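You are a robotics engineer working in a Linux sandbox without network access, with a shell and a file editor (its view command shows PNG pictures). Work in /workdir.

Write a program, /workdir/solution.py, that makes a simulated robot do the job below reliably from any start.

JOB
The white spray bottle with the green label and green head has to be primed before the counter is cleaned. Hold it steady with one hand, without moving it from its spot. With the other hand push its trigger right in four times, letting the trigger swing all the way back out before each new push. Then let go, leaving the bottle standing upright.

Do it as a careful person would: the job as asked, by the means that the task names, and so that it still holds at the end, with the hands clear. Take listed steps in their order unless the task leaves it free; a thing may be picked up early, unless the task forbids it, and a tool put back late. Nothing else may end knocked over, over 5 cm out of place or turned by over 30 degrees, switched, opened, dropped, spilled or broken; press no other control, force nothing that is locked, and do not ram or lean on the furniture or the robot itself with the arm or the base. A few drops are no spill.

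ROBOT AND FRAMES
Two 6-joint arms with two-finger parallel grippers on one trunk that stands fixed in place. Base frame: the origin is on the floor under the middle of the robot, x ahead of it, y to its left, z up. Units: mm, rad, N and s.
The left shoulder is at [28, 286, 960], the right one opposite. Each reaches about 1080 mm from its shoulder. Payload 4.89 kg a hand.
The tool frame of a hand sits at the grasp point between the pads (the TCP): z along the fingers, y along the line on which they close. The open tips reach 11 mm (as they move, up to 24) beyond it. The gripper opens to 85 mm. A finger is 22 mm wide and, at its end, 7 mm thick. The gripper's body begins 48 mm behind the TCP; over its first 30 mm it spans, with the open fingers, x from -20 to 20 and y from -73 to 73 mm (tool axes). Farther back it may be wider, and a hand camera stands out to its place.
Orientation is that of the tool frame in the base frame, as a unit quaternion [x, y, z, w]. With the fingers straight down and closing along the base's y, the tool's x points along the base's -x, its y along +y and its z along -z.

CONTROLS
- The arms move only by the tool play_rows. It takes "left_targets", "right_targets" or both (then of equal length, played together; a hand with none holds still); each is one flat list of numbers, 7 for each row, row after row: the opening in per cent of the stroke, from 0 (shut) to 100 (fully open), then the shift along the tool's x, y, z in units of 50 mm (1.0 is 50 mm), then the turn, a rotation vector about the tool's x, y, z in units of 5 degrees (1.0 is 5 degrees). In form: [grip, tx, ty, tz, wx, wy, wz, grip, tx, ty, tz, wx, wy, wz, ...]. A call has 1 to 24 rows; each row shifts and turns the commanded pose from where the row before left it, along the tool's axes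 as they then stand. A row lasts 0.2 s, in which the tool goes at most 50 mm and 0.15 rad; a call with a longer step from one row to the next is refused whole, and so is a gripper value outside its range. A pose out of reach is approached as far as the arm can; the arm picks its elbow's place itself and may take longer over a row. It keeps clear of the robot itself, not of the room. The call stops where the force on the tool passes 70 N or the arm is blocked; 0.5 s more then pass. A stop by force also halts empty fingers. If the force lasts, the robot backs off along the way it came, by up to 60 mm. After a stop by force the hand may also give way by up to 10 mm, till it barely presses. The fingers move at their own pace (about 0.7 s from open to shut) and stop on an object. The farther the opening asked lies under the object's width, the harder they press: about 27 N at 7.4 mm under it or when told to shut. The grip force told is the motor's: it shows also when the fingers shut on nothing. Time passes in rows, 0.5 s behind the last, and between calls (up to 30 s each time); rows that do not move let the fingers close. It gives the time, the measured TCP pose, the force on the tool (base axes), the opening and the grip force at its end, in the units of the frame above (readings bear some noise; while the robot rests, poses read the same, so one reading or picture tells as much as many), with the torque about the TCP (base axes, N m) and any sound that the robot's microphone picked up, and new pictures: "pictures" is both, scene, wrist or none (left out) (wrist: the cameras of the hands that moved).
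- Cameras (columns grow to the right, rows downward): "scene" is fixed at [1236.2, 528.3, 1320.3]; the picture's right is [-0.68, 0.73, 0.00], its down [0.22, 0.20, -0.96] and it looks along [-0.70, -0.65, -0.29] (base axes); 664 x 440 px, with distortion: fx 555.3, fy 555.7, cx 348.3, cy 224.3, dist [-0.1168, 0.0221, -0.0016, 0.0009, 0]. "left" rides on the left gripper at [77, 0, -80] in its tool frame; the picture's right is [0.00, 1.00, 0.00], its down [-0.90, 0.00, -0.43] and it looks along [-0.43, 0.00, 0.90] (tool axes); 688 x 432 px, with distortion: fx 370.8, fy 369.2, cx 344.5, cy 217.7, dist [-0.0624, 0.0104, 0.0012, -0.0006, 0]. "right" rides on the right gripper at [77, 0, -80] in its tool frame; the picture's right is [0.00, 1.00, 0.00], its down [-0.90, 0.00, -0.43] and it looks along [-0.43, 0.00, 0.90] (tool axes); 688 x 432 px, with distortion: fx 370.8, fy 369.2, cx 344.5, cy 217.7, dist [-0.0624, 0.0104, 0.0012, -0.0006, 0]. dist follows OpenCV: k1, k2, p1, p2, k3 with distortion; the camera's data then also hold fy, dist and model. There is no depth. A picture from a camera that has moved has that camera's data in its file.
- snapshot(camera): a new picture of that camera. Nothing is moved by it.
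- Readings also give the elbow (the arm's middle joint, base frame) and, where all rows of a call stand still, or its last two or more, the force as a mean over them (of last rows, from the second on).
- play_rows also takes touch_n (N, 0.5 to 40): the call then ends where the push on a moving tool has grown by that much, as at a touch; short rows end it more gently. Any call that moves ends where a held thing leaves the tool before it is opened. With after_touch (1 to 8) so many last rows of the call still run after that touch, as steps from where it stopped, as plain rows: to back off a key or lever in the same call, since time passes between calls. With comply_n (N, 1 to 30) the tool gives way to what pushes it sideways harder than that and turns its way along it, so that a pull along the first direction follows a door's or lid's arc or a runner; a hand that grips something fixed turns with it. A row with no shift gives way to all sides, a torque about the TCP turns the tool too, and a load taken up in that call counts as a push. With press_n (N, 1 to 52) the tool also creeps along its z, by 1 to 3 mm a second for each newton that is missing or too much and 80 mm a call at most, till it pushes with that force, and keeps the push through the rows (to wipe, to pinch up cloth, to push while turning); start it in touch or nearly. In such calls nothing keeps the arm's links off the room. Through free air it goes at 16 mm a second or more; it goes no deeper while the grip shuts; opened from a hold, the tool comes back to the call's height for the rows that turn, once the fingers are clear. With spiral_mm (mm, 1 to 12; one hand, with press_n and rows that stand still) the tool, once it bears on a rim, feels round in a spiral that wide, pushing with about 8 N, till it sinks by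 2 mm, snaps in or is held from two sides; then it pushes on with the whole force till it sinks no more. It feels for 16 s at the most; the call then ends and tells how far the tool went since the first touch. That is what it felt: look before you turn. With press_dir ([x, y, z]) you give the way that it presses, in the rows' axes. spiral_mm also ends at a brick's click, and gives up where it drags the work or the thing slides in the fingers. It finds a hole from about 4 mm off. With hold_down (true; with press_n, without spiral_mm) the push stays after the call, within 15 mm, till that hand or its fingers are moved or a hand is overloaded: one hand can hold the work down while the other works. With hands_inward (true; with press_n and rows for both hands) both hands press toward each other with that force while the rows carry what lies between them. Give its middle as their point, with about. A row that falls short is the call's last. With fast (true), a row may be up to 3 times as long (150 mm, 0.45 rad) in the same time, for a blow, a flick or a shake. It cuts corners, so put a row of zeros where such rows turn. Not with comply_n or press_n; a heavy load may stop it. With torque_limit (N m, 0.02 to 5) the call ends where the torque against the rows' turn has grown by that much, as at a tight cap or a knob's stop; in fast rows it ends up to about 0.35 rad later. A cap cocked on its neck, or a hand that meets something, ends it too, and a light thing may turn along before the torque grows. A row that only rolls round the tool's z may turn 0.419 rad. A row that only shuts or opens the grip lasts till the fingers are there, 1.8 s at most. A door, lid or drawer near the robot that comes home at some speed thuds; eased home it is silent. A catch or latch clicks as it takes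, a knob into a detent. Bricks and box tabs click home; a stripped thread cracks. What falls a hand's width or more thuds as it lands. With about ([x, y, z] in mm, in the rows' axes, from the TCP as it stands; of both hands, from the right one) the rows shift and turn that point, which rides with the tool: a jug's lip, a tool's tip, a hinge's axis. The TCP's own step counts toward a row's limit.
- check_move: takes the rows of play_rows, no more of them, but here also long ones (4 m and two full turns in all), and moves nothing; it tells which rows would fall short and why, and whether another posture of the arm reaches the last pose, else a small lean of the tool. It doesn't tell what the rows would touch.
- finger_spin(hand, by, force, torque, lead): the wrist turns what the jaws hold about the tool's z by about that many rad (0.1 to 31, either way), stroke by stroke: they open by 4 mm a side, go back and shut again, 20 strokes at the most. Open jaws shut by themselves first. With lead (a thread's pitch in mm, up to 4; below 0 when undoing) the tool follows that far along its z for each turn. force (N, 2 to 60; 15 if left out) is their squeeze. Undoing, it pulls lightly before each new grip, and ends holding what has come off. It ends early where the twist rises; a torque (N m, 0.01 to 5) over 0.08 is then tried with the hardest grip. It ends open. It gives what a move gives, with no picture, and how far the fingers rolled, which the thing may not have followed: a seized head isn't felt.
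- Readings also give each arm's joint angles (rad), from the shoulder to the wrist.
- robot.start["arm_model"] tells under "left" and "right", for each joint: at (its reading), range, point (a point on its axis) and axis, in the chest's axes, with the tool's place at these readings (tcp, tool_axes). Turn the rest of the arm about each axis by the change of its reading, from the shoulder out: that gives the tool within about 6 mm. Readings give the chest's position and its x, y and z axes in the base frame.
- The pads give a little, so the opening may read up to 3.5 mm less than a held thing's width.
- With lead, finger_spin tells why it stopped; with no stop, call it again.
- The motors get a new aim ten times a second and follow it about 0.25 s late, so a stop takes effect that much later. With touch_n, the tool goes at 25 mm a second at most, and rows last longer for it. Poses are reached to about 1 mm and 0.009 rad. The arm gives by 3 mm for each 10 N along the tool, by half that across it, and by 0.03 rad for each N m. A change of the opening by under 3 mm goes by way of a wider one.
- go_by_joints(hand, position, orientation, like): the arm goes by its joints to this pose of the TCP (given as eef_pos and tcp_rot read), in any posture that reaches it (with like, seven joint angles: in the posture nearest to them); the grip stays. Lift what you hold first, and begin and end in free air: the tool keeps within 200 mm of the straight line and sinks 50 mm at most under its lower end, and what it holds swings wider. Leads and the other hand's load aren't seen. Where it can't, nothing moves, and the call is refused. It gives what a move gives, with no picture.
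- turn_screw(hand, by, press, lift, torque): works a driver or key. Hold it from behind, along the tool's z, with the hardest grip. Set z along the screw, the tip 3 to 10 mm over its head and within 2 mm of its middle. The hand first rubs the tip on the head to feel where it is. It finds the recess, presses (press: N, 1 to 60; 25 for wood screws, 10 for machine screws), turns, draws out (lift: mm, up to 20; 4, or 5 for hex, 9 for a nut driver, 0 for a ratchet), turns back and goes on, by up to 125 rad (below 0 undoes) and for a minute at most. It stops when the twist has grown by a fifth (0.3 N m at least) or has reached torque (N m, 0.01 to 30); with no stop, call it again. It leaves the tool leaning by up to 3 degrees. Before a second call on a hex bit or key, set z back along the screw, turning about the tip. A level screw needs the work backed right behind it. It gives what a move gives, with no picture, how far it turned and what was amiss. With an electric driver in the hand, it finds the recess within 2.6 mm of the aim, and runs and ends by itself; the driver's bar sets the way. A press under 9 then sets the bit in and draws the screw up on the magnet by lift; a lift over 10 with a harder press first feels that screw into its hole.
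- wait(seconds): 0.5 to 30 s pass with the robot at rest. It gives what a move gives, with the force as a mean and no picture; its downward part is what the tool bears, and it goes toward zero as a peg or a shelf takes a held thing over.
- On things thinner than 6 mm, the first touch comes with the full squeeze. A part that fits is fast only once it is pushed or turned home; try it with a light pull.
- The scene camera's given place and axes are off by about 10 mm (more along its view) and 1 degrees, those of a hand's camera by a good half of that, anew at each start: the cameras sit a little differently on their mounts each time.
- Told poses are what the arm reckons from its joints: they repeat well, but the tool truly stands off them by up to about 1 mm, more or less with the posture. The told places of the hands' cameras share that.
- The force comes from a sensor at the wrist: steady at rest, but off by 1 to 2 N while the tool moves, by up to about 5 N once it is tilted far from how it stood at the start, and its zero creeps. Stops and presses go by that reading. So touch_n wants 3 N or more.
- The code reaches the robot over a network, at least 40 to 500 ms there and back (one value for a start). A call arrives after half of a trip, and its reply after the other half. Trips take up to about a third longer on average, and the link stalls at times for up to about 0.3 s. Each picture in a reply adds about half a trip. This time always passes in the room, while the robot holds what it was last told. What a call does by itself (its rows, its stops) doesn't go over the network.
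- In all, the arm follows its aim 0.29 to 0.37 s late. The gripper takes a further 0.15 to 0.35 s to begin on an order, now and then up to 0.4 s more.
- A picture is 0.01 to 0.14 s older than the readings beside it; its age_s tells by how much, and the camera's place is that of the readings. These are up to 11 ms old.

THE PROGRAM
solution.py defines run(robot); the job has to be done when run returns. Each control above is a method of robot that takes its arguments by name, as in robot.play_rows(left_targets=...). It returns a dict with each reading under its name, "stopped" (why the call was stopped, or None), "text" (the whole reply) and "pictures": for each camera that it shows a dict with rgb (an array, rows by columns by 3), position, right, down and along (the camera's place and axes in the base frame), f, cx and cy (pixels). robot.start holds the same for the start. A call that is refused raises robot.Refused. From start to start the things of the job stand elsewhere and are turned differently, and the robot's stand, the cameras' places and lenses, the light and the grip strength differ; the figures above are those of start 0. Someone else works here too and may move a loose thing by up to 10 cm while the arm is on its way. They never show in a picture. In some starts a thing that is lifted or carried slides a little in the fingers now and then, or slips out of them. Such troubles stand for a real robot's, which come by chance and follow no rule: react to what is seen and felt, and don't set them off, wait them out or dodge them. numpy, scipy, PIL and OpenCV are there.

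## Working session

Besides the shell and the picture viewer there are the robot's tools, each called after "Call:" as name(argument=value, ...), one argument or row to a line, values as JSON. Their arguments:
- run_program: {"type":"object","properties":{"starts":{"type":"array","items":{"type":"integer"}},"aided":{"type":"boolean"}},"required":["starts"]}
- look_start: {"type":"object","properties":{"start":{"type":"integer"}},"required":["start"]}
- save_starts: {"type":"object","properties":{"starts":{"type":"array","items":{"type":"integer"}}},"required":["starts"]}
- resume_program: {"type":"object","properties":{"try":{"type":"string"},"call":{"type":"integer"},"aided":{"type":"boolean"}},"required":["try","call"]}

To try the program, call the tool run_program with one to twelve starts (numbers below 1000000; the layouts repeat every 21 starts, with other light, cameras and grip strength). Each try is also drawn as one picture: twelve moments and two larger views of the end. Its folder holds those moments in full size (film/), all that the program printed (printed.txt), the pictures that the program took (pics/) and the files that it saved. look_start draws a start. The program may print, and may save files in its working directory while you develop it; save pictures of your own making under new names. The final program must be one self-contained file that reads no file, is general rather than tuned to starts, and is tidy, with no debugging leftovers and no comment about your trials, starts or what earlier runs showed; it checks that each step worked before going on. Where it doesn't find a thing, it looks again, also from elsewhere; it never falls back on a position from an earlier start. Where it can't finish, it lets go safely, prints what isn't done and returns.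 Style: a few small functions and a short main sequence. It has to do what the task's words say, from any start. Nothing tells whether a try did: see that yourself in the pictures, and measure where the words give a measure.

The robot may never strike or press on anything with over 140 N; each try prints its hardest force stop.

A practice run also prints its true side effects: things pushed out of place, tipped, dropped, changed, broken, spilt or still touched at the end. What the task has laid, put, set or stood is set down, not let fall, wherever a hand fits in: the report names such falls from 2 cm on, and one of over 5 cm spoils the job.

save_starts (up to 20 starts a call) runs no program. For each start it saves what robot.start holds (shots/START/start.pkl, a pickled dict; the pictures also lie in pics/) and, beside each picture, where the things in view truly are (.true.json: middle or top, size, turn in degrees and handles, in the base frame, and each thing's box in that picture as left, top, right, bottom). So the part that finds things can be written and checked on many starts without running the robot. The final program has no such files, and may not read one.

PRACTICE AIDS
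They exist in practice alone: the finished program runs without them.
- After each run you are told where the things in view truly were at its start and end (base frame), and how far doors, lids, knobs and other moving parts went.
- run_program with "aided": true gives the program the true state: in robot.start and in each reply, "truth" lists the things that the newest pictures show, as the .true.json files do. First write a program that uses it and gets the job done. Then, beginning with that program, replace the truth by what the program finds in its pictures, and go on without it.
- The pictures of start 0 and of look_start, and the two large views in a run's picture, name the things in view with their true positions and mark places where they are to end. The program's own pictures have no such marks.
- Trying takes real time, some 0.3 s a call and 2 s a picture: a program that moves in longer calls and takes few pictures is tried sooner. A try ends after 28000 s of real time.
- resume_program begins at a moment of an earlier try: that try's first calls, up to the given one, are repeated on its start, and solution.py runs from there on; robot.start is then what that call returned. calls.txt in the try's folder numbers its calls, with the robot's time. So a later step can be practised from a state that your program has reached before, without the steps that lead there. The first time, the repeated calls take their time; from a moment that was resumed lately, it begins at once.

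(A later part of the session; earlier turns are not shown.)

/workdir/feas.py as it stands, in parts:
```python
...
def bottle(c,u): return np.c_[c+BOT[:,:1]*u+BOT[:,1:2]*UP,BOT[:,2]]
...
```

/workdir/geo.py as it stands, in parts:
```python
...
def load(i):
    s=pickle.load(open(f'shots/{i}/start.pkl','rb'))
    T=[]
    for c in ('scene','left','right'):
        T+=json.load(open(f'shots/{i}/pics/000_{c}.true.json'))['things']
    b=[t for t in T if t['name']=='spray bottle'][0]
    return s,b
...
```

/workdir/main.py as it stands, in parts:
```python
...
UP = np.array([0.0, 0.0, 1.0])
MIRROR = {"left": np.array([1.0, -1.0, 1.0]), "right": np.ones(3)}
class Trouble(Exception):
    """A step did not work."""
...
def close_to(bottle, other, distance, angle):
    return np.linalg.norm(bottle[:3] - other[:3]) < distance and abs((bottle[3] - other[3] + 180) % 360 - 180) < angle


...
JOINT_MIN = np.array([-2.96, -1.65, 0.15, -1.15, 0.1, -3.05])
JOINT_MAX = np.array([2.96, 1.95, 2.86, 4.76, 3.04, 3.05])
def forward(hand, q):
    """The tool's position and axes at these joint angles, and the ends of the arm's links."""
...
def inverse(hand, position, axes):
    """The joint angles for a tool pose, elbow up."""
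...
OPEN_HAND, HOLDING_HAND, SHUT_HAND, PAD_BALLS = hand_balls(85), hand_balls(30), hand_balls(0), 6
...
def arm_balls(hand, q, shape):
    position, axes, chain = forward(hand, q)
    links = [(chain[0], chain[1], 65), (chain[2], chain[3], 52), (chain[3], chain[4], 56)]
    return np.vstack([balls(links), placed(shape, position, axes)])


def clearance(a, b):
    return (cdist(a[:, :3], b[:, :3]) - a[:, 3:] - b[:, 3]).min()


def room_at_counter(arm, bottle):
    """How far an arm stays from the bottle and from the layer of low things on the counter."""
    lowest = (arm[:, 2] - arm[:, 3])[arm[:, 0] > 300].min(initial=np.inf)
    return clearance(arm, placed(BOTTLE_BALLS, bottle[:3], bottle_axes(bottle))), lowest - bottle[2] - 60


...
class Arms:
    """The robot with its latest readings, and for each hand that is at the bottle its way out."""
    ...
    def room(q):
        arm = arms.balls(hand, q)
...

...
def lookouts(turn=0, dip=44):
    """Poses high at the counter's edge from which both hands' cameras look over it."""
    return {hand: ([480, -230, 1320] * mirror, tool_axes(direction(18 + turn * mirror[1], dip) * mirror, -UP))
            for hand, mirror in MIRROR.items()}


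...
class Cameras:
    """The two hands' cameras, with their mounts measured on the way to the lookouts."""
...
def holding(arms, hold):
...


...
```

View /workdir/a.png

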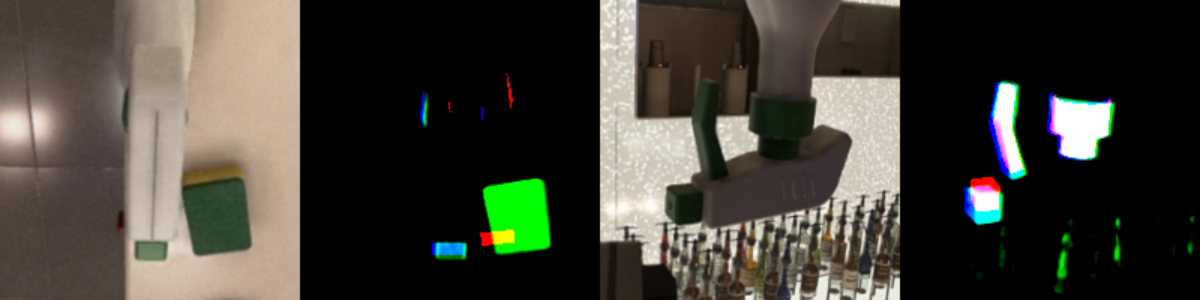

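```bash
cd /workdir && wc -l main.py && awk 'length>120{print FILENAME": "FNR" "length}' main.py; python -m pyflakes main.py 2>&1 | head; sed -n '1,50p' main.py; sed -n '/choosing the hands/,/^def other/p' main.py; sed -n '/^def route/,/^def lookouts/p' main.py; sed -n '/^class Cameras/,$p' main.py
```

```text
580 main.py
main.py: 267 125
python3.13: No module named pyflakes
"""Primes the spray bottle: one hand holds it by the head while the other pushes the trigger in four times.

A bottle pose is [x, y, z, heading]: the point of its foot under the neck (mm) and the nozzle's direction (degrees).
The bottle's own frame starts at that point, with x toward the nozzle and z up. A tool pose is (position, axes).
"""
from collections import namedtuple
from contextlib import suppress
from itertools import product

import cv2
import numpy as np
from scipy import ndimage
from scipy.spatial.distance import cdist
from scipy.spatial.transform import Rotation

PUSHES = 4
STAND_OFF = 130.0  # mm behind its working pose that a hand waits
ASIDE = 25.0  # mm that the pushing hand waits in front of the bottle, so that its fingers do not hide it
CLEAR = 10.0  # mm between the fingers and the trigger before a push
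STOP_FORCE = 12.5  # N, more than the trigger's spring bears
WHOLE_STROKE = 9.5  # mm, the least that a push from all the way out to the stop measures
UP = np.array([0.0, 0.0, 1.0])
MIRROR = {"left": np.array([1.0, -1.0, 1.0]), "right": np.ones(3)}


class Trouble(Exception):
    """A step did not work."""


def direction(azimuth, dip=0.0):
    a, d = np.radians([azimuth, dip])
    return np.array([np.cos(a) * np.cos(d), np.sin(a) * np.cos(d), -np.sin(d)])


def tool_axes(z, x):
    x = x - z * (x @ z)
    x = x / np.linalg.norm(x)
    return np.column_stack([x, np.cross(z, x), z])


def bottle_axes(bottle):
    return np.column_stack([direction(bottle[3]), direction(bottle[3] + 90), UP])


def close_to(bottle, other, distance, angle):
    return np.linalg.norm(bottle[:3] - other[:3]) < distance and abs((bottle[3] - other[3] + 180) % 360 - 180) < angle


# ---------------------------------------------------------------- the arms' kinematics and the room they take

# ---------------------------------------------------------------- choosing the hands' poses at the bottle

class Place(namedtuple("Place", "hand liking point axes width")):
    """A hand's working pose in the bottle's frame, and the width of what it grips there."""

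    def pose(self, bottle, back=0.0, out=0.0):
        """In the base frame, drawn back along the fingers and shifted out in the nozzle's direction."""
        frame = bottle_axes(bottle)
        return bottle[:3] + frame @ (self.point + [out, 0, 0] - back * self.axes[:, 2]), frame @ self.axes


def holds(hand):
    """Across the flat sides of the head or, less liked, round the neck's cone."""
    for lean, sign, along in product(range(-80, 71, 10), (-1, 1), (-8, 12)):
        z = direction(180, 90 - lean)
        yield Place(hand, 10 - abs(lean) / 20, [along, 0, 255] - 4 * z, tool_axes(z, sign * np.cross(z, [0, 1, 0])), 25)
    for azimuth, dip, sign in product(range(-90, 91, 15), (10, 25), (-1, 1)):
        z = direction(azimuth, dip)
        yield Place(hand, -abs(azimuth) / 20, [0, 0, 178] - 4 * z, tool_axes(z, sign * UP), 38)


def pushes(hand):
    """Shut fingers that come from the side and lie against the front of the trigger's lower end."""
    for angle, side, dip in product((50, 60, 75, 90, 105), (-1, 1), (0, 10, 20, 30)):
        z = direction(180 + side * angle, dip)
        edge = np.array([45.0, 7 * side * np.sign(90 - angle), 207])
        point = edge + 14 * direction(side * (angle - 90)) - (6 if angle > 70 else 11) * z
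        yield Place(hand, -(abs(angle - 75) + dip) / 15, point, tool_axes(z, -UP), 0)


def usable(places, bottle, stations, shape):
    """(margin, place, the arm's balls) for the places that an arm can take at all the (back, out) stations."""
    for place in places:
        joints = np.array([inverse(place.hand, *place.pose(bottle, *station)) for station in stations])
        margin = 100 * min((joints - JOINT_MIN).min(), (JOINT_MAX - joints).min())
        if margin > 0:
            arm = [arm_balls(place.hand, q, shape) for q in joints]
            to_bottle, to_counter = room_at_counter(np.vstack([a[:-PAD_BALLS] for a in arm]), bottle)
            margin = min(margin, 2 * to_bottle, to_counter)
        if margin > 0:
            yield margin, place, arm_balls(place.hand, joints[0], HOLDING_HAND) if place.width else np.vstack(arm)


def plan(bottle):
    """The best pair of places, one to hold and one to push, that the two arms can take together."""
    def worth(margin, hold, push):
        return 20 * np.log(np.clip(margin, 1, 25)) + hold.liking + push.liking

    pairs = []
    for holder in MIRROR:
        holding = usable(holds(holder), bottle, [(0, 0), (STAND_OFF, 0)], OPEN_HAND)
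        pushing = usable(pushes(other(holder)), bottle, [(0, -18), (0, CLEAR), (STAND_OFF, ASIDE)], SHUT_HAND)
        pairs += [(min(h[0], p[0]), h[1], p[1], h[2], p[2]) for h, p in product(holding, pushing)]
    best, choice = -np.inf, None
    for margin, hold, push, holding_arm, pushing_arm in sorted(pairs, key=lambda pair: -worth(*pair[:3])):
        if worth(margin, hold, push) <= best:
            break
        gap = clearance(holding_arm, pushing_arm)
        if gap > 3 and worth(min(margin, gap), hold, push) > best:
            best, choice = worth(min(margin, gap), hold, push), (hold, push)
    if choice is None:
        raise Trouble("the two hands cannot reach the bottle together")
    return choice


# ---------------------------------------------------------------- moving

def other(hand):
def route(arms, hand, goal, bottle):
    """Joint angles on a way to the goal that is clear of the other arm, the bottle and the counter, or None."""
    start, other_arm = arms.joints(hand), arms.balls(other(hand), arms.joints(other(hand)))

    def room(q):
        arm = arms.balls(hand, q)
        return np.array([clearance(arm, other_arm), *((np.inf, np.inf) if bottle is None else room_at_counter(arm, bottle))])

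    def line(a, b):
        return list(np.linspace(a, b, 2 + int(np.abs(b - a).max() / 0.1))[1:])

    at_ends = np.minimum(room(start), room(goal)) - 3
    detours = np.random.default_rng(0).normal(size=(150, 6)) * np.linspace(0, 0.6, 150)[:, None]
    vias = np.clip((start + goal) / 2 + detours, JOINT_MIN + 0.05, JOINT_MAX - 0.05)
    for wanted, via in product(([50, 110, 50], [30, 50, 30]), vias if room(goal)[0] > 0 else []):
        path = line(start, via) + line(via, goal)
        if all((room(q) > np.minimum(wanted, at_ends)).all() for q in path):
            return path
    return None


def travel(arms, goals, bottle):
    """Takes the hands to their goal poses, one after the other, in an order that is free."""
    waiting = dict(goals)
    while waiting:
        routes = ((hand, route(arms, hand, inverse(hand, *pose), bottle)) for hand, pose in waiting.items())
        hand, path = next((found for found in routes if found[1]), (None, None))
        if hand is None:
            raise Trouble("there is no free way for the arms")
        arms.follow(hand, [forward(hand, q)[:2] for q in path], pace=40)
        del waiting[hand]


def lookouts(turn=0, dip=44):
class Cameras:
    """The two hands' cameras, with their mounts measured on the way to the lookouts."""

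    def __init__(self, arms):
        self.arms = arms
        pictures = {hand: [arms.robot.start["pictures"][hand]] for hand in MIRROR}
        for goals in (lookouts(dip=65), lookouts()):
            travel(arms, goals, None)
            for hand in MIRROR:
                pictures[hand].append(arms.robot.snapshot(camera=hand)["pictures"][hand])
        self.error = {hand: mount_error(pictures[hand], *arms.pose(hand)) for hand in MIRROR}

    def picture(self, hand):
        picture = self.arms.robot.snapshot(camera=hand)["pictures"][hand]
        position = picture["position"] + self.arms.pose(hand)[1] @ self.error[hand]
        return dict(picture, position=position, green=greenness(picture["rgb"]))

    def find(self, expected=None, watcher=None):
        """The bottle's pose as both hands see it, or as the watcher alone does if that is much clearer; else None."""
        pictures = {hand: self.picture(hand) for hand in MIRROR}
        both = list(pictures.values())
        fits = [fit(both, guess) for guess in guesses(both)]
        if expected is not None:
            match, bottle = fit([pictures[watcher]], expected)
            fits += [fit(both, expected), (match - 0.1, bottle)]
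        match, bottle = max(fits, key=lambda entry: entry[0], default=(0, None))
        return bottle if match > GOOD_MATCH else None

    def still_there(self, watcher, bottle):
        match, seen = fit([self.picture(watcher)], bottle)
        return match > FAIR_MATCH and close_to(seen, bottle, 15, 10)


# ---------------------------------------------------------------- the job

def raise_hands(arms):
    for hand in MIRROR:
        position, axes = arms.pose(hand)
        arms.follow(hand, [(np.append(position[:2], max(position[2], 1300)), axes)], pace=40)


def survey(arms, cameras, last_seen):
    """Looks for the bottle from the lookouts, turning until it shows; an earlier, closer look that agrees is kept."""
    for turn, dip in ((0, 44), (-25, 44), (25, 44), (0, 60), (0, 30)):
        travel(arms, lookouts(turn, dip), last_seen)
        bottle = cameras.find()
        if bottle is not None:
            return last_seen if last_seen is not None and close_to(bottle, last_seen, 30, 25) else bottle
    raise Trouble("the spray bottle was not found")


def holding(arms, hold):
    return abs(arms.now[hold.hand + "_finger_gap"] - hold.width) < 0.3 * hold.width


def grip(arms, cameras, bottle, hold):
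    """Closes in on the bottle and grips it, for as long as the other hand sees it stay in its place."""
    arms.ways_out[hold.hand] = 100, [hold.pose(bottle, STAND_OFF)]
    for back, opening in ((50, 100), (0, 100), (0, 0)):
        arms.follow(hold.hand, [hold.pose(bottle, back)], pace=12)
        arms.set_grip(hold.hand, opening)
        if not cameras.still_there(other(hold.hand), bottle):
            return False
    return holding(arms, hold)


def take_hold(arms, cameras):
    """Finds the bottle, brings both hands to it and steadies it with one; begins anew if it has been moved."""
    bottle = None
    for _ in range(5):
        bottle = survey(arms, cameras, bottle)
        hold, push = plan(bottle)
        arms.set_grip(hold.hand, 100)
        arms.set_grip(push.hand, 0)
        travel(arms, {hold.hand: hold.pose(bottle, STAND_OFF), push.hand: push.pose(bottle, STAND_OFF, ASIDE)}, bottle)
        seen = cameras.find(bottle, push.hand)
        if seen is not None and close_to(seen, bottle, 20, 10):
            if grip(arms, cameras, seen, hold):
                arms.shift(hold.hand, -4 * UP @ hold.axes)
                return seen, hold, push
            let_go(arms)
            seen = cameras.find(seen, push.hand)
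        bottle = bottle if seen is None else seen
    raise Trouble("the bottle could not be gripped")


def push_trigger(arms, bottle, hold, push):
    """Pushes in small steps till the trigger gives no more, then frees it; gives the stroke that was felt (mm)."""
    outward, step = direction(bottle[3]), -2 * push.axes[0]
    unloaded, depths = arms.force(push.hand), []
    for count in range(1, 23):
        arms.shift(push.hand, step)
        force = (arms.force(push.hand) - unloaded) @ outward
        if force > 2.5:
            depths.append((arms.pose(hold.hand)[0] - arms.pose(push.hand)[0]) @ outward)
        stalled = len(depths) > 1 and depths[-1] - depths[-2] < 0.8
        if force > (STOP_FORCE if stalled else 1.5 * STOP_FORCE):
            break
    arms.shift(push.hand, -count * step)
    return depths[-1] - depths[0] if force > STOP_FORCE else 0


def prime(arms, bottle, hold, push):
    """Counts a push only if the trigger went its whole stroke, from all the way out to its stop."""
    way_in = [push.pose(bottle, STAND_OFF, ASIDE), push.pose(bottle, 0, CLEAR)]
    arms.ways_out[push.hand] = 0, way_in[::-1]
    arms.follow(push.hand, way_in, pace=15)
    done = 0
    for _ in range(PUSHES + 2):
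        if done < PUSHES and holding(arms, hold):
            done += push_trigger(arms, bottle, hold, push) > WHOLE_STROKE
    if done < PUSHES:
        raise Trouble(f"only {done} of {PUSHES} pushes went right in")


def let_go(arms):
    """Draws the hands away from the bottle, the last to come first."""
    while arms.ways_out:
        hand, (opening, poses) = arms.ways_out.popitem()
        arms.set_grip(hand, opening)
        arms.follow(hand, poses, pace=15)


def run(robot):
    arms = Arms(robot)
    try:
        raise_hands(arms)
        cameras = Cameras(arms)
        bottle, hold, push = take_hold(arms, cameras)
        prime(arms, bottle, hold, push)
        let_go(arms)
        if not cameras.still_there(push.hand, bottle):
            raise Trouble("the trigger was pushed, but the bottle is not seen upright on its spot")
        print("The bottle is primed and stands on its spot.")
    except (Trouble, robot.Refused) as problem:
        print(f"Not done: {problem}.")
        while arms.ways_out:
            with suppress(Trouble, robot.Refused):
                let_go(arms)
```

```bash
cd /workdir && python - <<'E'
s=open('main.py').read()
s=s.replace('''def close_to(bottle, other, distance, angle):
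    return np.linalg.norm(bottle[:3] - other[:3]) < distance and abs((bottle[3] - other[3] + 180) % 360 - 180) < angle
''','''def close_to(a, b, distance, angle):
    return np.linalg.norm(a[:3] - b[:3]) < distance and abs((a[3] - b[3] + 180) % 360 - 180) < angle


def other(hand):
    return "left" if hand == "right" else "right"
''')
s=s.replace('''# ---------------------------------------------------------------- moving

def other(hand):
    return "left" if hand == "right" else "right"


''','''# ---------------------------------------------------------------- moving

''')
s=s.replace('''        return np.array([clearance(arm, other_arm), *((np.inf, np.inf) if bottle is None else room_at_counter(arm, bottle))])
''','''        at_counter = (np.inf, np.inf) if bottle is None else room_at_counter(arm, bottle)
        return np.array([clearance(arm, other_arm), *at_counter])
''')
s=s.replace('''    at_ends = np.minimum(room(start), room(goal)) - 3
''','''    if room(goal)[0] < 0:
        return None
    at_ends = np.minimum(room(start), room(goal)) - 3
''').replace("vias if room(goal)[0] > 0 else []):","vias):")
s=s.replace("def holding(arms, hold):","def has_hold(arms, hold):").replace("holding(arms, hold)","has_hold(arms, hold)")
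s=s.replace('''STOP_FORCE = 12.5  # N, more than the trigger's spring bears
''','''PRESS_DOWN = 4.0  # mm that the holding hand sinks, so that the foot stays put on the counter
TOUCH_FORCE, STOP_FORCE = 2.5, 12.5  # N, less than starts the trigger and more than its spring bears
''').replace("if force > 2.5:","if force > TOUCH_FORCE:").replace("-4 * UP @ hold.axes","-PRESS_DOWN * UP @ hold.axes")
s=s.replace("# mm that the pushing hand waits in front of the bottle,","# mm that the pushing hand waits in front of the trigger,").replace("so that its fingers do not hide it","so that its fingers hide nothing")
open('main.py','w').write(s)
E
awk 'length>120{print FILENAME": "FNR" "length}' main.py
python - <<'E'
import sys; sys.path.insert(0,'/workdir')
import os; os.chdir('/workdir')
from main import *
import pickle
C=[];M=[]
for i in range(40):
    st=pickle.load(open(f'shots/{i}/start.pkl','rb')); C.append(st['chest position'])
    for h in MIRROR:
        M.append(np.linalg.norm(forward(h,np.delete(st[h+'_joint angles'],2))[0]-st[h+'_eef_pos']))
print(np.min(C,0),np.max(C,0),max(M))
for t,d in ((0,44),(-25,44),(25,44),(0,60),(0,30),(0,65)):
    q={h:inverse(h,*p) for h,p in lookouts(t,d).items()}
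    print(t,d,[round(float(min((v-JOINT_MIN).min(),(JOINT_MAX-v).min())),2) for v in q.values()],round(clearance(*[arm_balls(h,q[h],OPEN_HAND) for h in q])))
E
cat > hooks.py <<'E'

# exercise the other lookouts and the giving-up path
_f2 = Cameras.find; _n = [0]
def _blind(s, *a):
    r = _f2(s, *a); _n[0] += 1
    return None if _n[0] <= 4 else r
Cameras.find = _blind
_sh = Arms.shift; _k = [0]
def _shift(s, h, by):
    _sh(s, h, by); _k[0] += 1
    if _k[0] == 12: raise Trouble("test fault in mid-push")
Arms.shift = _shift
E
cat main.py debug.py hooks.py > solution.py
```

```text
[-2.000e-01 -3.000e-01  9.598e+02] [3.000e-01 3.000e-01 9.603e+02] 1.0737640019067798
0 44 [1.01, 1.01] 335
-25 44 [0.83, 1.07] 338
25 44 [1.07, 0.83] 338
0 60 [1.25, 1.25] 329
0 30 [0.82, 0.82] 339
0 65 [1.33, 1.33] 327
```

Call:
run_program(
  starts=[225,236],
  aided=true,
)

```text
start 225: the program ran to its end; ended at 105 s after 60 calls; force stops 0; side effects: none; picture: runs/010_start225/film.png
truly, at the start (base frame, mm): spray bottle middle [824.0, 320.0, 1035.0], turned -25.0 degrees; spray bottle trigger middle [790.0, 335.0, 1125.0], turned to -0.0 degrees (shut 0.0, open 20.0)
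truly, at the end (base frame, mm): spray bottle middle [824.0, 320.0, 1035.0], turned -25.0 degrees; spray bottle trigger middle [791.0, 335.0, 1125.0], turned to -0.0 degrees (shut 0.0, open 20.0); lane four send button middle [961.0, 388.0, 902.0], slid to -0.0 (shut 0.0, open 2.0); lane five send button middle [979.0, 156.0, 902.0], slid to -0.0 (shut 0.0, open 2.0)
truly, parts that move: spray bottle trigger turns from 0 (shut) to 20 (open) degrees: -0 at the start, -0 to 15.1 on the way, -0 at the end; lane four send button slides from 0 (shut) to 2 (open) mm: -0 at the start, -0 to -0 on the way, -0 at the end; lane five send button slides from 0 (shut) to 2 (open) mm: -0 at the start, -0 to -0 on the way, -0 at the end; lane three send button slides from 0 (shut) to 2 (open) mm: -0 at the start, -0 to -0 on the way, -0 at the end
Not done: test fault in mid-push.

start 236: the program ran to its end; ended at 116 s after 58 calls; force stops 0; side effects: none; picture: runs/010_start236/film.png
truly, at the start (base frame, mm): spray bottle middle [628.0, -55.0, 1035.0], turned -32.0 degrees; spray bottle trigger middle [597.0, -35.0, 1125.0], turned to -0.0 degrees (shut 0.0, open 20.0); sponge middle [670.0, -210.0, 916.0]; coaster middle [700.0, -420.0, 915.0], turned -76.0 degrees; coaster middle [700.0, -420.0, 909.0], turned -83.0 degrees; coaster middle [700.0, -420.0, 903.0], turned -90.0 degrees
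truly, at the end (base frame, mm): spray bottle middle [628.0, -55.0, 1035.0], turned -34.0 degrees; spray bottle trigger middle [598.0, -35.0, 1125.0], turned to -0.0 degrees (shut 0.0, open 20.0); sponge middle [670.0, -210.0, 916.0]
truly, parts that move: spray bottle trigger turns from 0 (shut) to 20 (open) degrees: -0 at the start, -0 to 16.6 on the way, -0 at the end; lane six send button slides from 0 (shut) to 2 (open) mm: -0 at the start, -0 to -0 on the way, -0 at the end; lane five send button slides from 0 (shut) to 2 (open) mm: -0 at the start, -0 to -0 on the way, -0 at the end
Not done: test fault in mid-push.
```

```bash
cd /workdir && python summ2.py 'runs/010_*'; cp main.py solution.py; grep -n "open(\|pickle\|truth" solution.py; md5sum solution.py
```

```text
010_start225 find 0.84(8/2) 0.38(None) 0.78(8/1) 0.83(8/2) 0.84(7/2) 0.82(3/0)  still q>=0.84 d<=3/1  clicks 1
010_start236 find 0.87(4/1) 0.88(6/1) 0.00(None) 0.87(4/1) 0.88(4/0) 0.82(3/2)  still q>=0.80 d<=3/2  clicks 1
fd62fb30ecffd929ba6062463df3069b  solution.py
```

View /workdir/runs/010_start236/film.png

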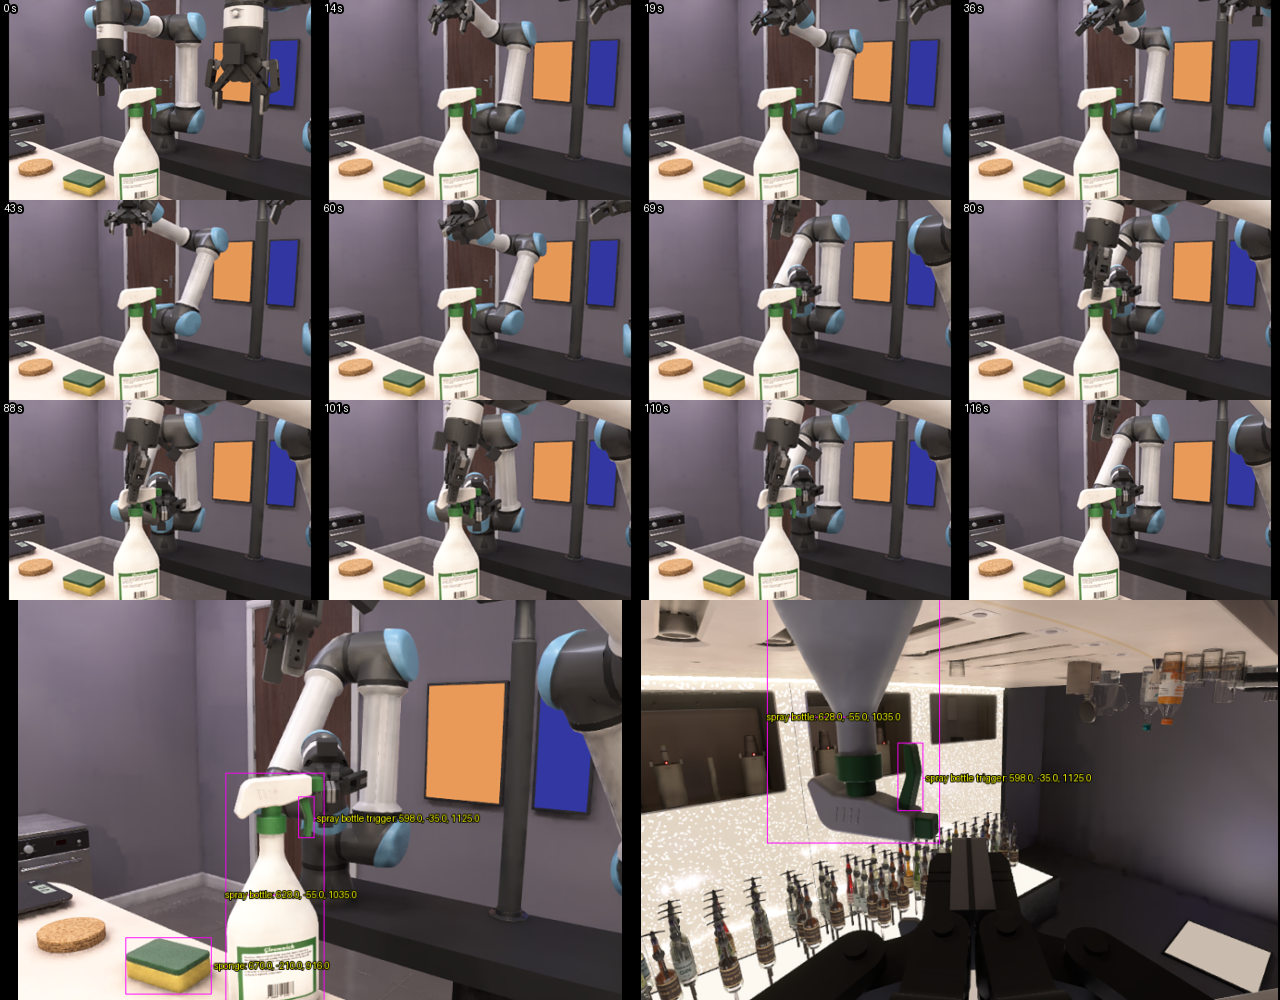

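Call:
run_program(
  starts=[1050,2143,3362,4413,5506,6725,7818,8932,10025,21093,42115,63137],
)

```text
start 1050: the program ran to its end; ended at 144 s after 93 calls; force stops 0; side effects: none; picture: runs/011_start1050/film.png
truly, at the start (base frame, mm): spray bottle middle [897.0, 21.0, 1035.0], turned -32.0 degrees; spray bottle trigger middle [866.0, 41.0, 1125.0], turned to -0.0 degrees (shut 0.0, open 20.0); sponge middle [720.0, -160.0, 916.0]; coaster middle [750.0, -370.0, 915.0], turned -76.0 degrees; coaster middle [750.0, -370.0, 909.0], turned -83.0 degrees; coaster middle [750.0, -370.0, 903.0], turned -90.0 degrees
truly, at the end (base frame, mm): spray bottle middle [898.0, 22.0, 1035.0], turned -33.0 degrees; spray bottle trigger middle [868.0, 42.0, 1125.0], turned to -0.0 degrees (shut 0.0, open 20.0); sponge middle [720.0, -160.0, 916.0]; lane six send button middle [1013.0, -77.0, 902.0], slid to -0.0 (shut 0.0, open 2.0); coaster middle [750.0, -370.0, 915.0], turned -76.0 degrees; coaster middle [750.0, -370.0, 909.0], turned -83.0 degrees; coaster middle [750.0, -370.0, 903.0], turned -90.0 degrees
truly, parts that move: spray bottle trigger turns from 0 (shut) to 20 (open) degrees: -0 at the start, -0 to 20 on the way, -0 at the end; lane five send button slides from 0 (shut) to 2 (open) mm: -0 at the start, -0 to -0 on the way, -0 at the end; lane six send button slides from 0 (shut) to 2 (open) mm: -0 at the start, -0 to -0 on the way, -0 at the end; sugar syrup pump slides from 0 (shut) to 18 (open) mm: -0 at the start, -0 to -0 on the way, -0 at the end
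The bottle is primed and stands on its spot.

start 2143: the program ran to its end; ended at 170 s after 91 calls; force stops 0; side effects: none; picture: runs/011_start2143/film.png
truly, at the start (base frame, mm): spray bottle middle [859.0, 214.0, 1035.0], turned -6.0 degrees; spray bottle trigger middle [822.0, 218.0, 1125.0], turned to -0.0 degrees (shut 0.0, open 20.0); sponge middle [670.0, -160.0, 916.0]; coaster middle [700.0, -370.0, 915.0], turned -76.0 degrees; coaster middle [700.0, -370.0, 909.0], turned -83.0 degrees; coaster middle [700.0, -370.0, 903.0], turned -90.0 degrees
truly, at the end (base frame, mm): spray bottle middle [860.0, 215.0, 1035.0], turned -4.0 degrees; spray bottle trigger middle [823.0, 218.0, 1125.0], turned to -0.0 degrees (shut 0.0, open 20.0); lane five send button middle [929.0, 156.0, 902.0], slid to -0.0 (shut 0.0, open 2.0); sponge middle [670.0, -160.0, 916.0]; lane six send button middle [963.0, -77.0, 902.0], slid to -0.0 (shut 0.0, open 2.0); lane four send button middle [911.0, 389.0, 902.0], slid to -0.0 (shut 0.0, open 2.0)
truly, parts that move: spray bottle trigger turns from 0 (shut) to 20 (open) degrees: -0 at the start, -0 to 20 on the way, -0 at the end; lane five send button slides from 0 (shut) to 2 (open) mm: -0 at the start, -0 to -0 on the way, -0 at the end; lane four send button slides from 0 (shut) to 2 (open) mm: -0 at the start, -0 to -0 on the way, -0 at the end; lane six send button slides from 0 (shut) to 2 (open) mm: -0 at the start, -0 to -0 on the way, -0 at the end
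The bottle is primed and stands on its spot.

start 3362: the program ran to its end; ended at 157 s after 96 calls; force stops 0; side effects: none; picture: runs/011_start3362/film.png
truly, at the start (base frame, mm): spray bottle middle [749.0, 140.0, 1035.0], turned 148.0 degrees; spray bottle trigger middle [780.0, 120.0, 1125.0], turned to -0.0 degrees (shut 0.0, open 20.0); sponge middle [770.0, -260.0, 916.0]
truly, at the end (base frame, mm): spray bottle middle [748.0, 140.0, 1035.0], turned 148.0 degrees; spray bottle trigger middle [779.0, 120.0, 1125.0], turned to -0.0 degrees (shut 0.0, open 20.0); sponge middle [770.0, -260.0, 916.0]; lane five send button middle [1029.0, 56.0, 902.0], slid to -0.0 (shut 0.0, open 2.0); lane six send button middle [1063.0, -177.0, 902.0], slid to -0.0 (shut 0.0, open 2.0)
truly, parts that move: spray bottle trigger turns from 0 (shut) to 20 (open) degrees: -0 at the start, -0 to 20 on the way, -0 at the end; lane five send button slides from 0 (shut) to 2 (open) mm: -0 at the start, -0 to -0 on the way, -0 at the end; lane six send button slides from 0 (shut) to 2 (open) mm: -0 at the start, -0 to -0 on the way, -0 at the end; lane four send button slides from 0 (shut) to 2 (open) mm: -0 at the start, -0 to -0 on the way, -0 at the end
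The bottle is primed and stands on its spot.

start 4413: the program ran to its end; ended at 149 s after 104 calls; force stops 0; side effects: none; picture: runs/011_start4413/film.png
truly, at the start (base frame, mm): spray bottle middle [755.0, -50.0, 1035.0], turned -105.0 degrees; spray bottle trigger middle [764.0, -14.0, 1125.0], turned to -0.0 degrees (shut 0.0, open 20.0); sponge middle [670.0, -210.0, 916.0]; coaster middle [700.0, -420.0, 915.0], turned -76.0 degrees; coaster middle [700.0, -420.0, 909.0], turned -83.0 degrees; coaster middle [700.0, -420.0, 903.0], turned -90.0 degrees
truly, at the end (base frame, mm): spray bottle middle [754.0, -53.0, 1035.0], turned -105.0 degrees; spray bottle trigger middle [763.0, -18.0, 1125.0], turned to -0.0 degrees (shut 0.0, open 20.0); lane five send button middle [929.0, 106.0, 902.0], slid to -0.0 (shut 0.0, open 2.0); sponge middle [670.0, -210.0, 916.0]; lane four send button middle [911.0, 338.0, 902.0], slid to -0.0 (shut 0.0, open 2.0); sugar syrup pump middle [965.0, -410.0, 1093.0], slid to -0.0 (shut 0.0, open 18.0); lane six send button middle [963.0, -127.0, 902.0], slid to -0.0 (shut 0.0, open 2.0)
truly, parts that move: spray bottle trigger turns from 0 (shut) to 20 (open) degrees: -0 at the start, -0 to 20 on the way, -0 at the end; sugar syrup pump slides from 0 (shut) to 18 (open) mm: -0 at the start, -0 to -0 on the way, -0 at the end; lane six send button slides from 0 (shut) to 2 (open) mm: -0 at the start, -0 to -0 on the way, -0 at the end; lane five send button slides from 0 (shut) to 2 (open) mm: -0 at the start, -0 to -0 on the way, -0 at the end; lane four send button slides from 0 (shut) to 2 (open) mm: -0 at the start, -0 to -0 on the way, -0 at the end
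The bottle is primed and stands on its spot.

start 5506: the program ran to its end; ended at 155 s after 93 calls; force stops 0; side effects: none; picture: runs/011_start5506/film.png
truly, at the start (base frame, mm): spray bottle middle [642.0, -63.0, 1035.0], turned -64.0 degrees; spray bottle trigger middle [626.0, -30.0, 1125.0], turned to -0.0 degrees (shut 0.0, open 20.0); coaster middle [700.0, -420.0, 915.0], turned -76.0 degrees; coaster middle [700.0, -420.0, 909.0], turned -83.0 degrees; coaster middle [700.0, -420.0, 903.0], turned -90.0 degrees; sponge middle [670.0, -210.0, 916.0]; kitchen scale middle [730.0, -650.0, 909.0], turned -90.0 degrees; sugar syrup pump middle [965.0, -410.0, 1093.0], slid to -0.0 (shut 0.0, open 18.0); kitchen scale tare button middle [644.0, -705.0, 919.0], slid to -0.0 (shut 0.0, open 2.0); lane four send button middle [911.0, 338.0, 902.0], slid to -0.0 (shut 0.0, open 2.0); bar power switch middle [568.0, -400.0, 702.0], turned to 90.0 degrees (shut 0.0, open 90.0); lane five send button middle [929.0, 106.0, 902.0], slid to -0.0 (shut 0.0, open 2.0)
truly, at the end (base frame, mm): spray bottle middle [643.0, -64.0, 1035.0], turned -64.0 degrees; spray bottle trigger middle [627.0, -31.0, 1125.0], turned to -0.0 degrees (shut 0.0, open 20.0); sponge middle [670.0, -210.0, 916.0]
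truly, parts that move: spray bottle trigger turns from 0 (shut) to 20 (open) degrees: -0 at the start, -0 to 20 on the way, -0 at the end; sugar syrup pump slides from 0 (shut) to 18 (open) mm: -0 at the start, -0 to -0 on the way, -0 at the end; kitchen scale tare button slides from 0 (shut) to 2 (open) mm: -0 at the start, -0 to -0 on the way, -0 at the end; lane four send button slides from 0 (shut) to 2 (open) mm: -0 at the start, -0 to -0 on the way, -0 at the end; bar power switch turns from 0 (shut) to 90 (open) degrees: 90 at the start, 90 to 90 on the way, 90 at the end; lane five send button slides from 0 (shut) to 2 (open) mm: -0 at the start, -0 to -0 on the way, -0 at the end; lane six send button slides from 0 (shut) to 2 (open) mm: -0 at the start, -0 to -0 on the way, -0 at the end
The bottle is primed and stands on its spot.

start 6725: the program ran to its end; ended at 158 s after 95 calls; force stops 0; side effects: none; picture: runs/011_start6725/film.png
truly, at the start (base frame, mm): spray bottle middle [628.0, -55.0, 1035.0], turned -32.0 degrees; spray bottle trigger middle [597.0, -35.0, 1125.0], turned to -0.0 degrees (shut 0.0, open 20.0); sponge middle [670.0, -210.0, 916.0]; coaster middle [700.0, -420.0, 915.0], turned -76.0 degrees; coaster middle [700.0, -420.0, 909.0], turned -83.0 degrees; coaster middle [700.0, -420.0, 903.0], turned -90.0 degrees
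truly, at the end (base frame, mm): spray bottle middle [629.0, -55.0, 1035.0], turned -32.0 degrees; spray bottle trigger middle [598.0, -36.0, 1125.0], turned to -0.0 degrees (shut 0.0, open 20.0); sponge middle [670.0, -210.0, 916.0]
truly, parts that move: spray bottle trigger turns from 0 (shut) to 20 (open) degrees: -0 at the start, -0 to 20 on the way, -0 at the end; lane six send button slides from 0 (shut) to 2 (open) mm: -0 at the start, -0 to -0 on the way, -0 at the end; lane five send button slides from 0 (shut) to 2 (open) mm: -0 at the start, -0 to -0 on the way, -0 at the end
The bottle is primed and stands on its spot.

start 7818: the program ran to its end; ended at 151 s after 96 calls; force stops 0; side effects: none; picture: runs/011_start7818/film.png
truly, at the start (base frame, mm): spray bottle middle [818.0, 162.0, 1035.0], turned 39.0 degrees; spray bottle trigger middle [790.0, 139.0, 1125.0], turned to -0.0 degrees (shut 0.0, open 20.0); sponge middle [670.0, -210.0, 916.0]
truly, at the end (base frame, mm): spray bottle middle [821.0, 165.0, 1035.0], turned 38.0 degrees; spray bottle trigger middle [792.0, 142.0, 1125.0], turned to -0.0 degrees (shut 0.0, open 20.0); lane five send button middle [929.0, 106.0, 902.0], slid to -0.0 (shut 0.0, open 2.0); lane four send button middle [911.0, 339.0, 902.0], slid to -0.0 (shut 0.0, open 2.0); sponge middle [670.0, -210.0, 916.0]
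truly, parts that move: spray bottle trigger turns from 0 (shut) to 20 (open) degrees: -0 at the start, -0 to 20 on the way, -0 at the end; lane five send button slides from 0 (shut) to 2 (open) mm: -0 at the start, -0 to -0 on the way, -0 at the end; lane four send button slides from 0 (shut) to 2 (open) mm: -0 at the start, -0 to -0 on the way, -0 at the end; lane six send button slides from 0 (shut) to 2 (open) mm: -0 at the start, -0 to -0 on the way, -0 at the end
The bottle is primed and stands on its spot.

start 8932: the program ran to its end; ended at 181 s after 99 calls; force stops 0; side effects: none; picture: runs/011_start8932/film.png
truly, at the start (base frame, mm): spray bottle middle [900.0, -81.0, 1035.0], turned -137.0 degrees; spray bottle trigger middle [927.0, -57.0, 1125.0], turned to -0.0 degrees (shut 0.0, open 20.0); sponge middle [770.0, -210.0, 916.0]
truly, at the end (base frame, mm): spray bottle middle [896.0, -82.0, 1035.0], turned -137.0 degrees; spray bottle trigger middle [923.0, -57.0, 1125.0], turned to -0.0 degrees (shut 0.0, open 20.0); lane five send button middle [1029.0, 106.0, 902.0], slid to -0.0 (shut 0.0, open 2.0); lane four send button middle [1011.0, 338.0, 902.0], slid to -0.0 (shut 0.0, open 2.0); lane six send button middle [1063.0, -127.0, 902.0], slid to -0.0 (shut 0.0, open 2.0); sponge middle [770.0, -210.0, 916.0]; sugar syrup pump middle [1065.0, -410.0, 1093.0], slid to -0.0 (shut 0.0, open 18.0)
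truly, parts that move: spray bottle trigger turns from 0 (shut) to 20 (open) degrees: -0 at the start, -0 to 20 on the way, -0 at the end; sugar syrup pump slides from 0 (shut) to 18 (open) mm: -0 at the start, -0 to -0 on the way, -0 at the end; lane six send button slides from 0 (shut) to 2 (open) mm: -0 at the start, -0 to -0 on the way, -0 at the end; lane five send button slides from 0 (shut) to 2 (open) mm: -0 at the start, -0 to -0 on the way, -0 at the end; lane four send button slides from 0 (shut) to 2 (open) mm: -0 at the start, -0 to -0 on the way, -0 at the end
The bottle is primed and stands on its spot.

start 10025: the program ran to its end; ended at 131 s after 92 calls; force stops 0; side effects: none; picture: runs/011_start10025/film.png
truly, at the start (base frame, mm): spray bottle middle [780.0, 104.0, 1035.0], turned 42.0 degrees; spray bottle trigger middle [753.0, 80.0, 1125.0], turned to -0.0 degrees (shut 0.0, open 20.0)
truly, at the end (base frame, mm): spray bottle middle [783.0, 104.0, 1035.0], turned 42.0 degrees; spray bottle trigger middle [755.0, 80.0, 1125.0], turned to -0.0 degrees (shut 0.0, open 20.0); lane five send button middle [929.0, 56.0, 902.0], slid to -0.0 (shut 0.0, open 2.0); lane four send button middle [911.0, 288.0, 902.0], slid to -0.0 (shut 0.0, open 2.0); sponge middle [670.0, -260.0, 916.0]
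truly, parts that move: spray bottle trigger turns from 0 (shut) to 20 (open) degrees: -0 at the start, -0 to 20 on the way, -0 at the end; lane five send button slides from 0 (shut) to 2 (open) mm: -0 at the start, -0 to -0 on the way, -0 at the end; lane four send button slides from 0 (shut) to 2 (open) mm: -0 at the start, -0 to -0 on the way, -0 at the end; lane six send button slides from 0 (shut) to 2 (open) mm: -0 at the start, -0 to -0 on the way, -0 at the end
The bottle is primed and stands on its spot.

start 21093: the program ran to its end; ended at 131 s after 87 calls; force stops 0; side effects: none; picture: runs/011_start21093/film.png
truly, at the start (base frame, mm): spray bottle middle [810.0, 31.0, 1035.0], turned 16.0 degrees; spray bottle trigger middle [774.0, 21.0, 1125.0], turned to -0.0 degrees (shut 0.0, open 20.0); sponge middle [670.0, -160.0, 916.0]; coaster middle [700.0, -370.0, 915.0], turned -76.0 degrees; coaster middle [700.0, -370.0, 909.0], turned -83.0 degrees; coaster middle [700.0, -370.0, 903.0], turned -90.0 degrees; sugar syrup pump middle [965.0, -360.0, 1093.0], slid to -0.0 (shut 0.0, open 18.0); bar power switch middle [568.0, -350.0, 702.0], turned to 90.0 degrees (shut 0.0, open 90.0)
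truly, at the end (base frame, mm): spray bottle middle [810.0, 31.0, 1035.0], turned 16.0 degrees; spray bottle trigger middle [775.0, 21.0, 1125.0], turned to -0.0 degrees (shut 0.0, open 20.0); lane five send button middle [929.0, 156.0, 902.0], slid to -0.0 (shut 0.0, open 2.0); sponge middle [670.0, -160.0, 916.0]; lane four send button middle [911.0, 388.0, 902.0], slid to -0.0 (shut 0.0, open 2.0); lane six send button middle [963.0, -77.0, 902.0], slid to -0.0 (shut 0.0, open 2.0)
truly, parts that move: spray bottle trigger turns from 0 (shut) to 20 (open) degrees: -0 at the start, -0 to 20 on the way, -0 at the end; sugar syrup pump slides from 0 (shut) to 18 (open) mm: -0 at the start, -0 to -0 on the way, -0 at the end; bar power switch turns from 0 (shut) to 90 (open) degrees: 90 at the start, 90 to 90 on the way, 90 at the end; lane five send button slides from 0 (shut) to 2 (open) mm: -0 at the start, -0 to -0 on the way, -0 at the end; lane six send button slides from 0 (shut) to 2 (open) mm: -0 at the start, -0 to -0 on the way, -0 at the end; lane four send button slides from 0 (shut) to 2 (open) mm: -0 at the start, -0 to -0 on the way, -0 at the end
The bottle is primed and stands on its spot.

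start 42115: the program ran to its end; ended at 170 s after 101 calls; force stops 0; side effects: none; picture: runs/011_start42115/film.png
truly, at the start (base frame, mm): spray bottle middle [849.0, -21.0, 1035.0], turned -66.0 degrees; spray bottle trigger middle [834.0, 13.0, 1125.0], turned to -0.0 degrees (shut 0.0, open 20.0); sponge middle [770.0, -210.0, 916.0]
truly, at the end (base frame, mm): spray bottle middle [850.0, -22.0, 1035.0], turned -67.0 degrees; spray bottle trigger middle [836.0, 12.0, 1125.0], turned to -0.0 degrees (shut 0.0, open 20.0); sponge middle [770.0, -210.0, 916.0]; lane five send button middle [1029.0, 106.0, 902.0], slid to -0.0 (shut 0.0, open 2.0)
truly, parts that move: spray bottle trigger turns from 0 (shut) to 20 (open) degrees: -0 at the start, -0 to 20 on the way, -0 at the end; lane five send button slides from 0 (shut) to 2 (open) mm: -0 at the start, -0 to -0 on the way, -0 at the end; lane six send button slides from 0 (shut) to 2 (open) mm: -0 at the start, -0 to -0 on the way, -0 at the end; sugar syrup pump slides from 0 (shut) to 18 (open) mm: -0 at the start, -0 to -0 on the way, -0 at the end
The bottle is primed and stands on its spot.

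start 63137: the program ran to its end; ended at 138 s after 95 calls; force stops 0; side effects: none; picture: runs/011_start63137/film.png
truly, at the start (base frame, mm): spray bottle middle [870.0, -76.0, 1035.0], turned -71.0 degrees; spray bottle trigger middle [858.0, -41.0, 1125.0], turned to -0.0 degrees (shut 0.0, open 20.0); coaster middle [750.0, -420.0, 915.0], turned -76.0 degrees; coaster middle [750.0, -420.0, 909.0], turned -83.0 degrees; coaster middle [750.0, -420.0, 903.0], turned -90.0 degrees; sponge middle [720.0, -210.0, 916.0]; kitchen scale middle [780.0, -650.0, 909.0], turned -90.0 degrees; sugar syrup pump middle [1015.0, -410.0, 1093.0], slid to -0.0 (shut 0.0, open 18.0); kitchen scale tare button middle [694.0, -705.0, 919.0], slid to -0.0 (shut 0.0, open 2.0); bar power switch middle [618.0, -400.0, 702.0], turned to 90.0 degrees (shut 0.0, open 90.0)
truly, at the end (base frame, mm): spray bottle middle [871.0, -77.0, 1035.0], turned -72.0 degrees; spray bottle trigger middle [859.0, -42.0, 1125.0], turned to -0.0 degrees (shut 0.0, open 20.0); sponge middle [720.0, -210.0, 916.0]; lane five send button middle [979.0, 106.0, 902.0], slid to -0.0 (shut 0.0, open 2.0); lane six send button middle [1013.0, -127.0, 902.0], slid to -0.0 (shut 0.0, open 2.0); lane four send button middle [961.0, 338.0, 902.0], slid to -0.0 (shut 0.0, open 2.0)
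truly, parts that move: spray bottle trigger turns from 0 (shut) to 20 (open) degrees: -0 at the start, -0 to 20 on the way, -0 at the end; sugar syrup pump slides from 0 (shut) to 18 (open) mm: -0 at the start, -0 to -0 on the way, -0 at the end; kitchen scale tare button slides from 0 (shut) to 2 (open) mm: -0 at the start, -0 to -0 on the way, -0 at the end; bar power switch turns from 0 (shut) to 90 (open) degrees: 90 at the start, 90 to 90 on the way, 90 at the end; lane five send button slides from 0 (shut) to 2 (open) mm: -0 at the start, -0 to -0 on the way, -0 at the end; lane six send button slides from 0 (shut) to 2 (open) mm: -0 at the start, -0 to -0 on the way, -0 at the end; lane four send button slides from 0 (shut) to 2 (open) mm: -0 at the start, -0 to -0 on the way, -0 at the end
The bottle is primed and stands on its spot.
```

```bash
cd /workdir && md5sum solution.py main.py && ls runs | tail -20 && wc -l solution.py
```

```text
fd62fb30ecffd929ba6062463df3069b  solution.py
fd62fb30ecffd929ba6062463df3069b  main.py
009_start210
009_start211
009_start212
009_start213
009_start214
009_start215
010_start225
010_start236
011_start10025
011_start1050
011_start21093
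011_start2143
011_start3362
011_start42115
011_start4413
011_start5506
011_start63137
011_start6725
011_start7818
011_start8932
584 solution.py
```

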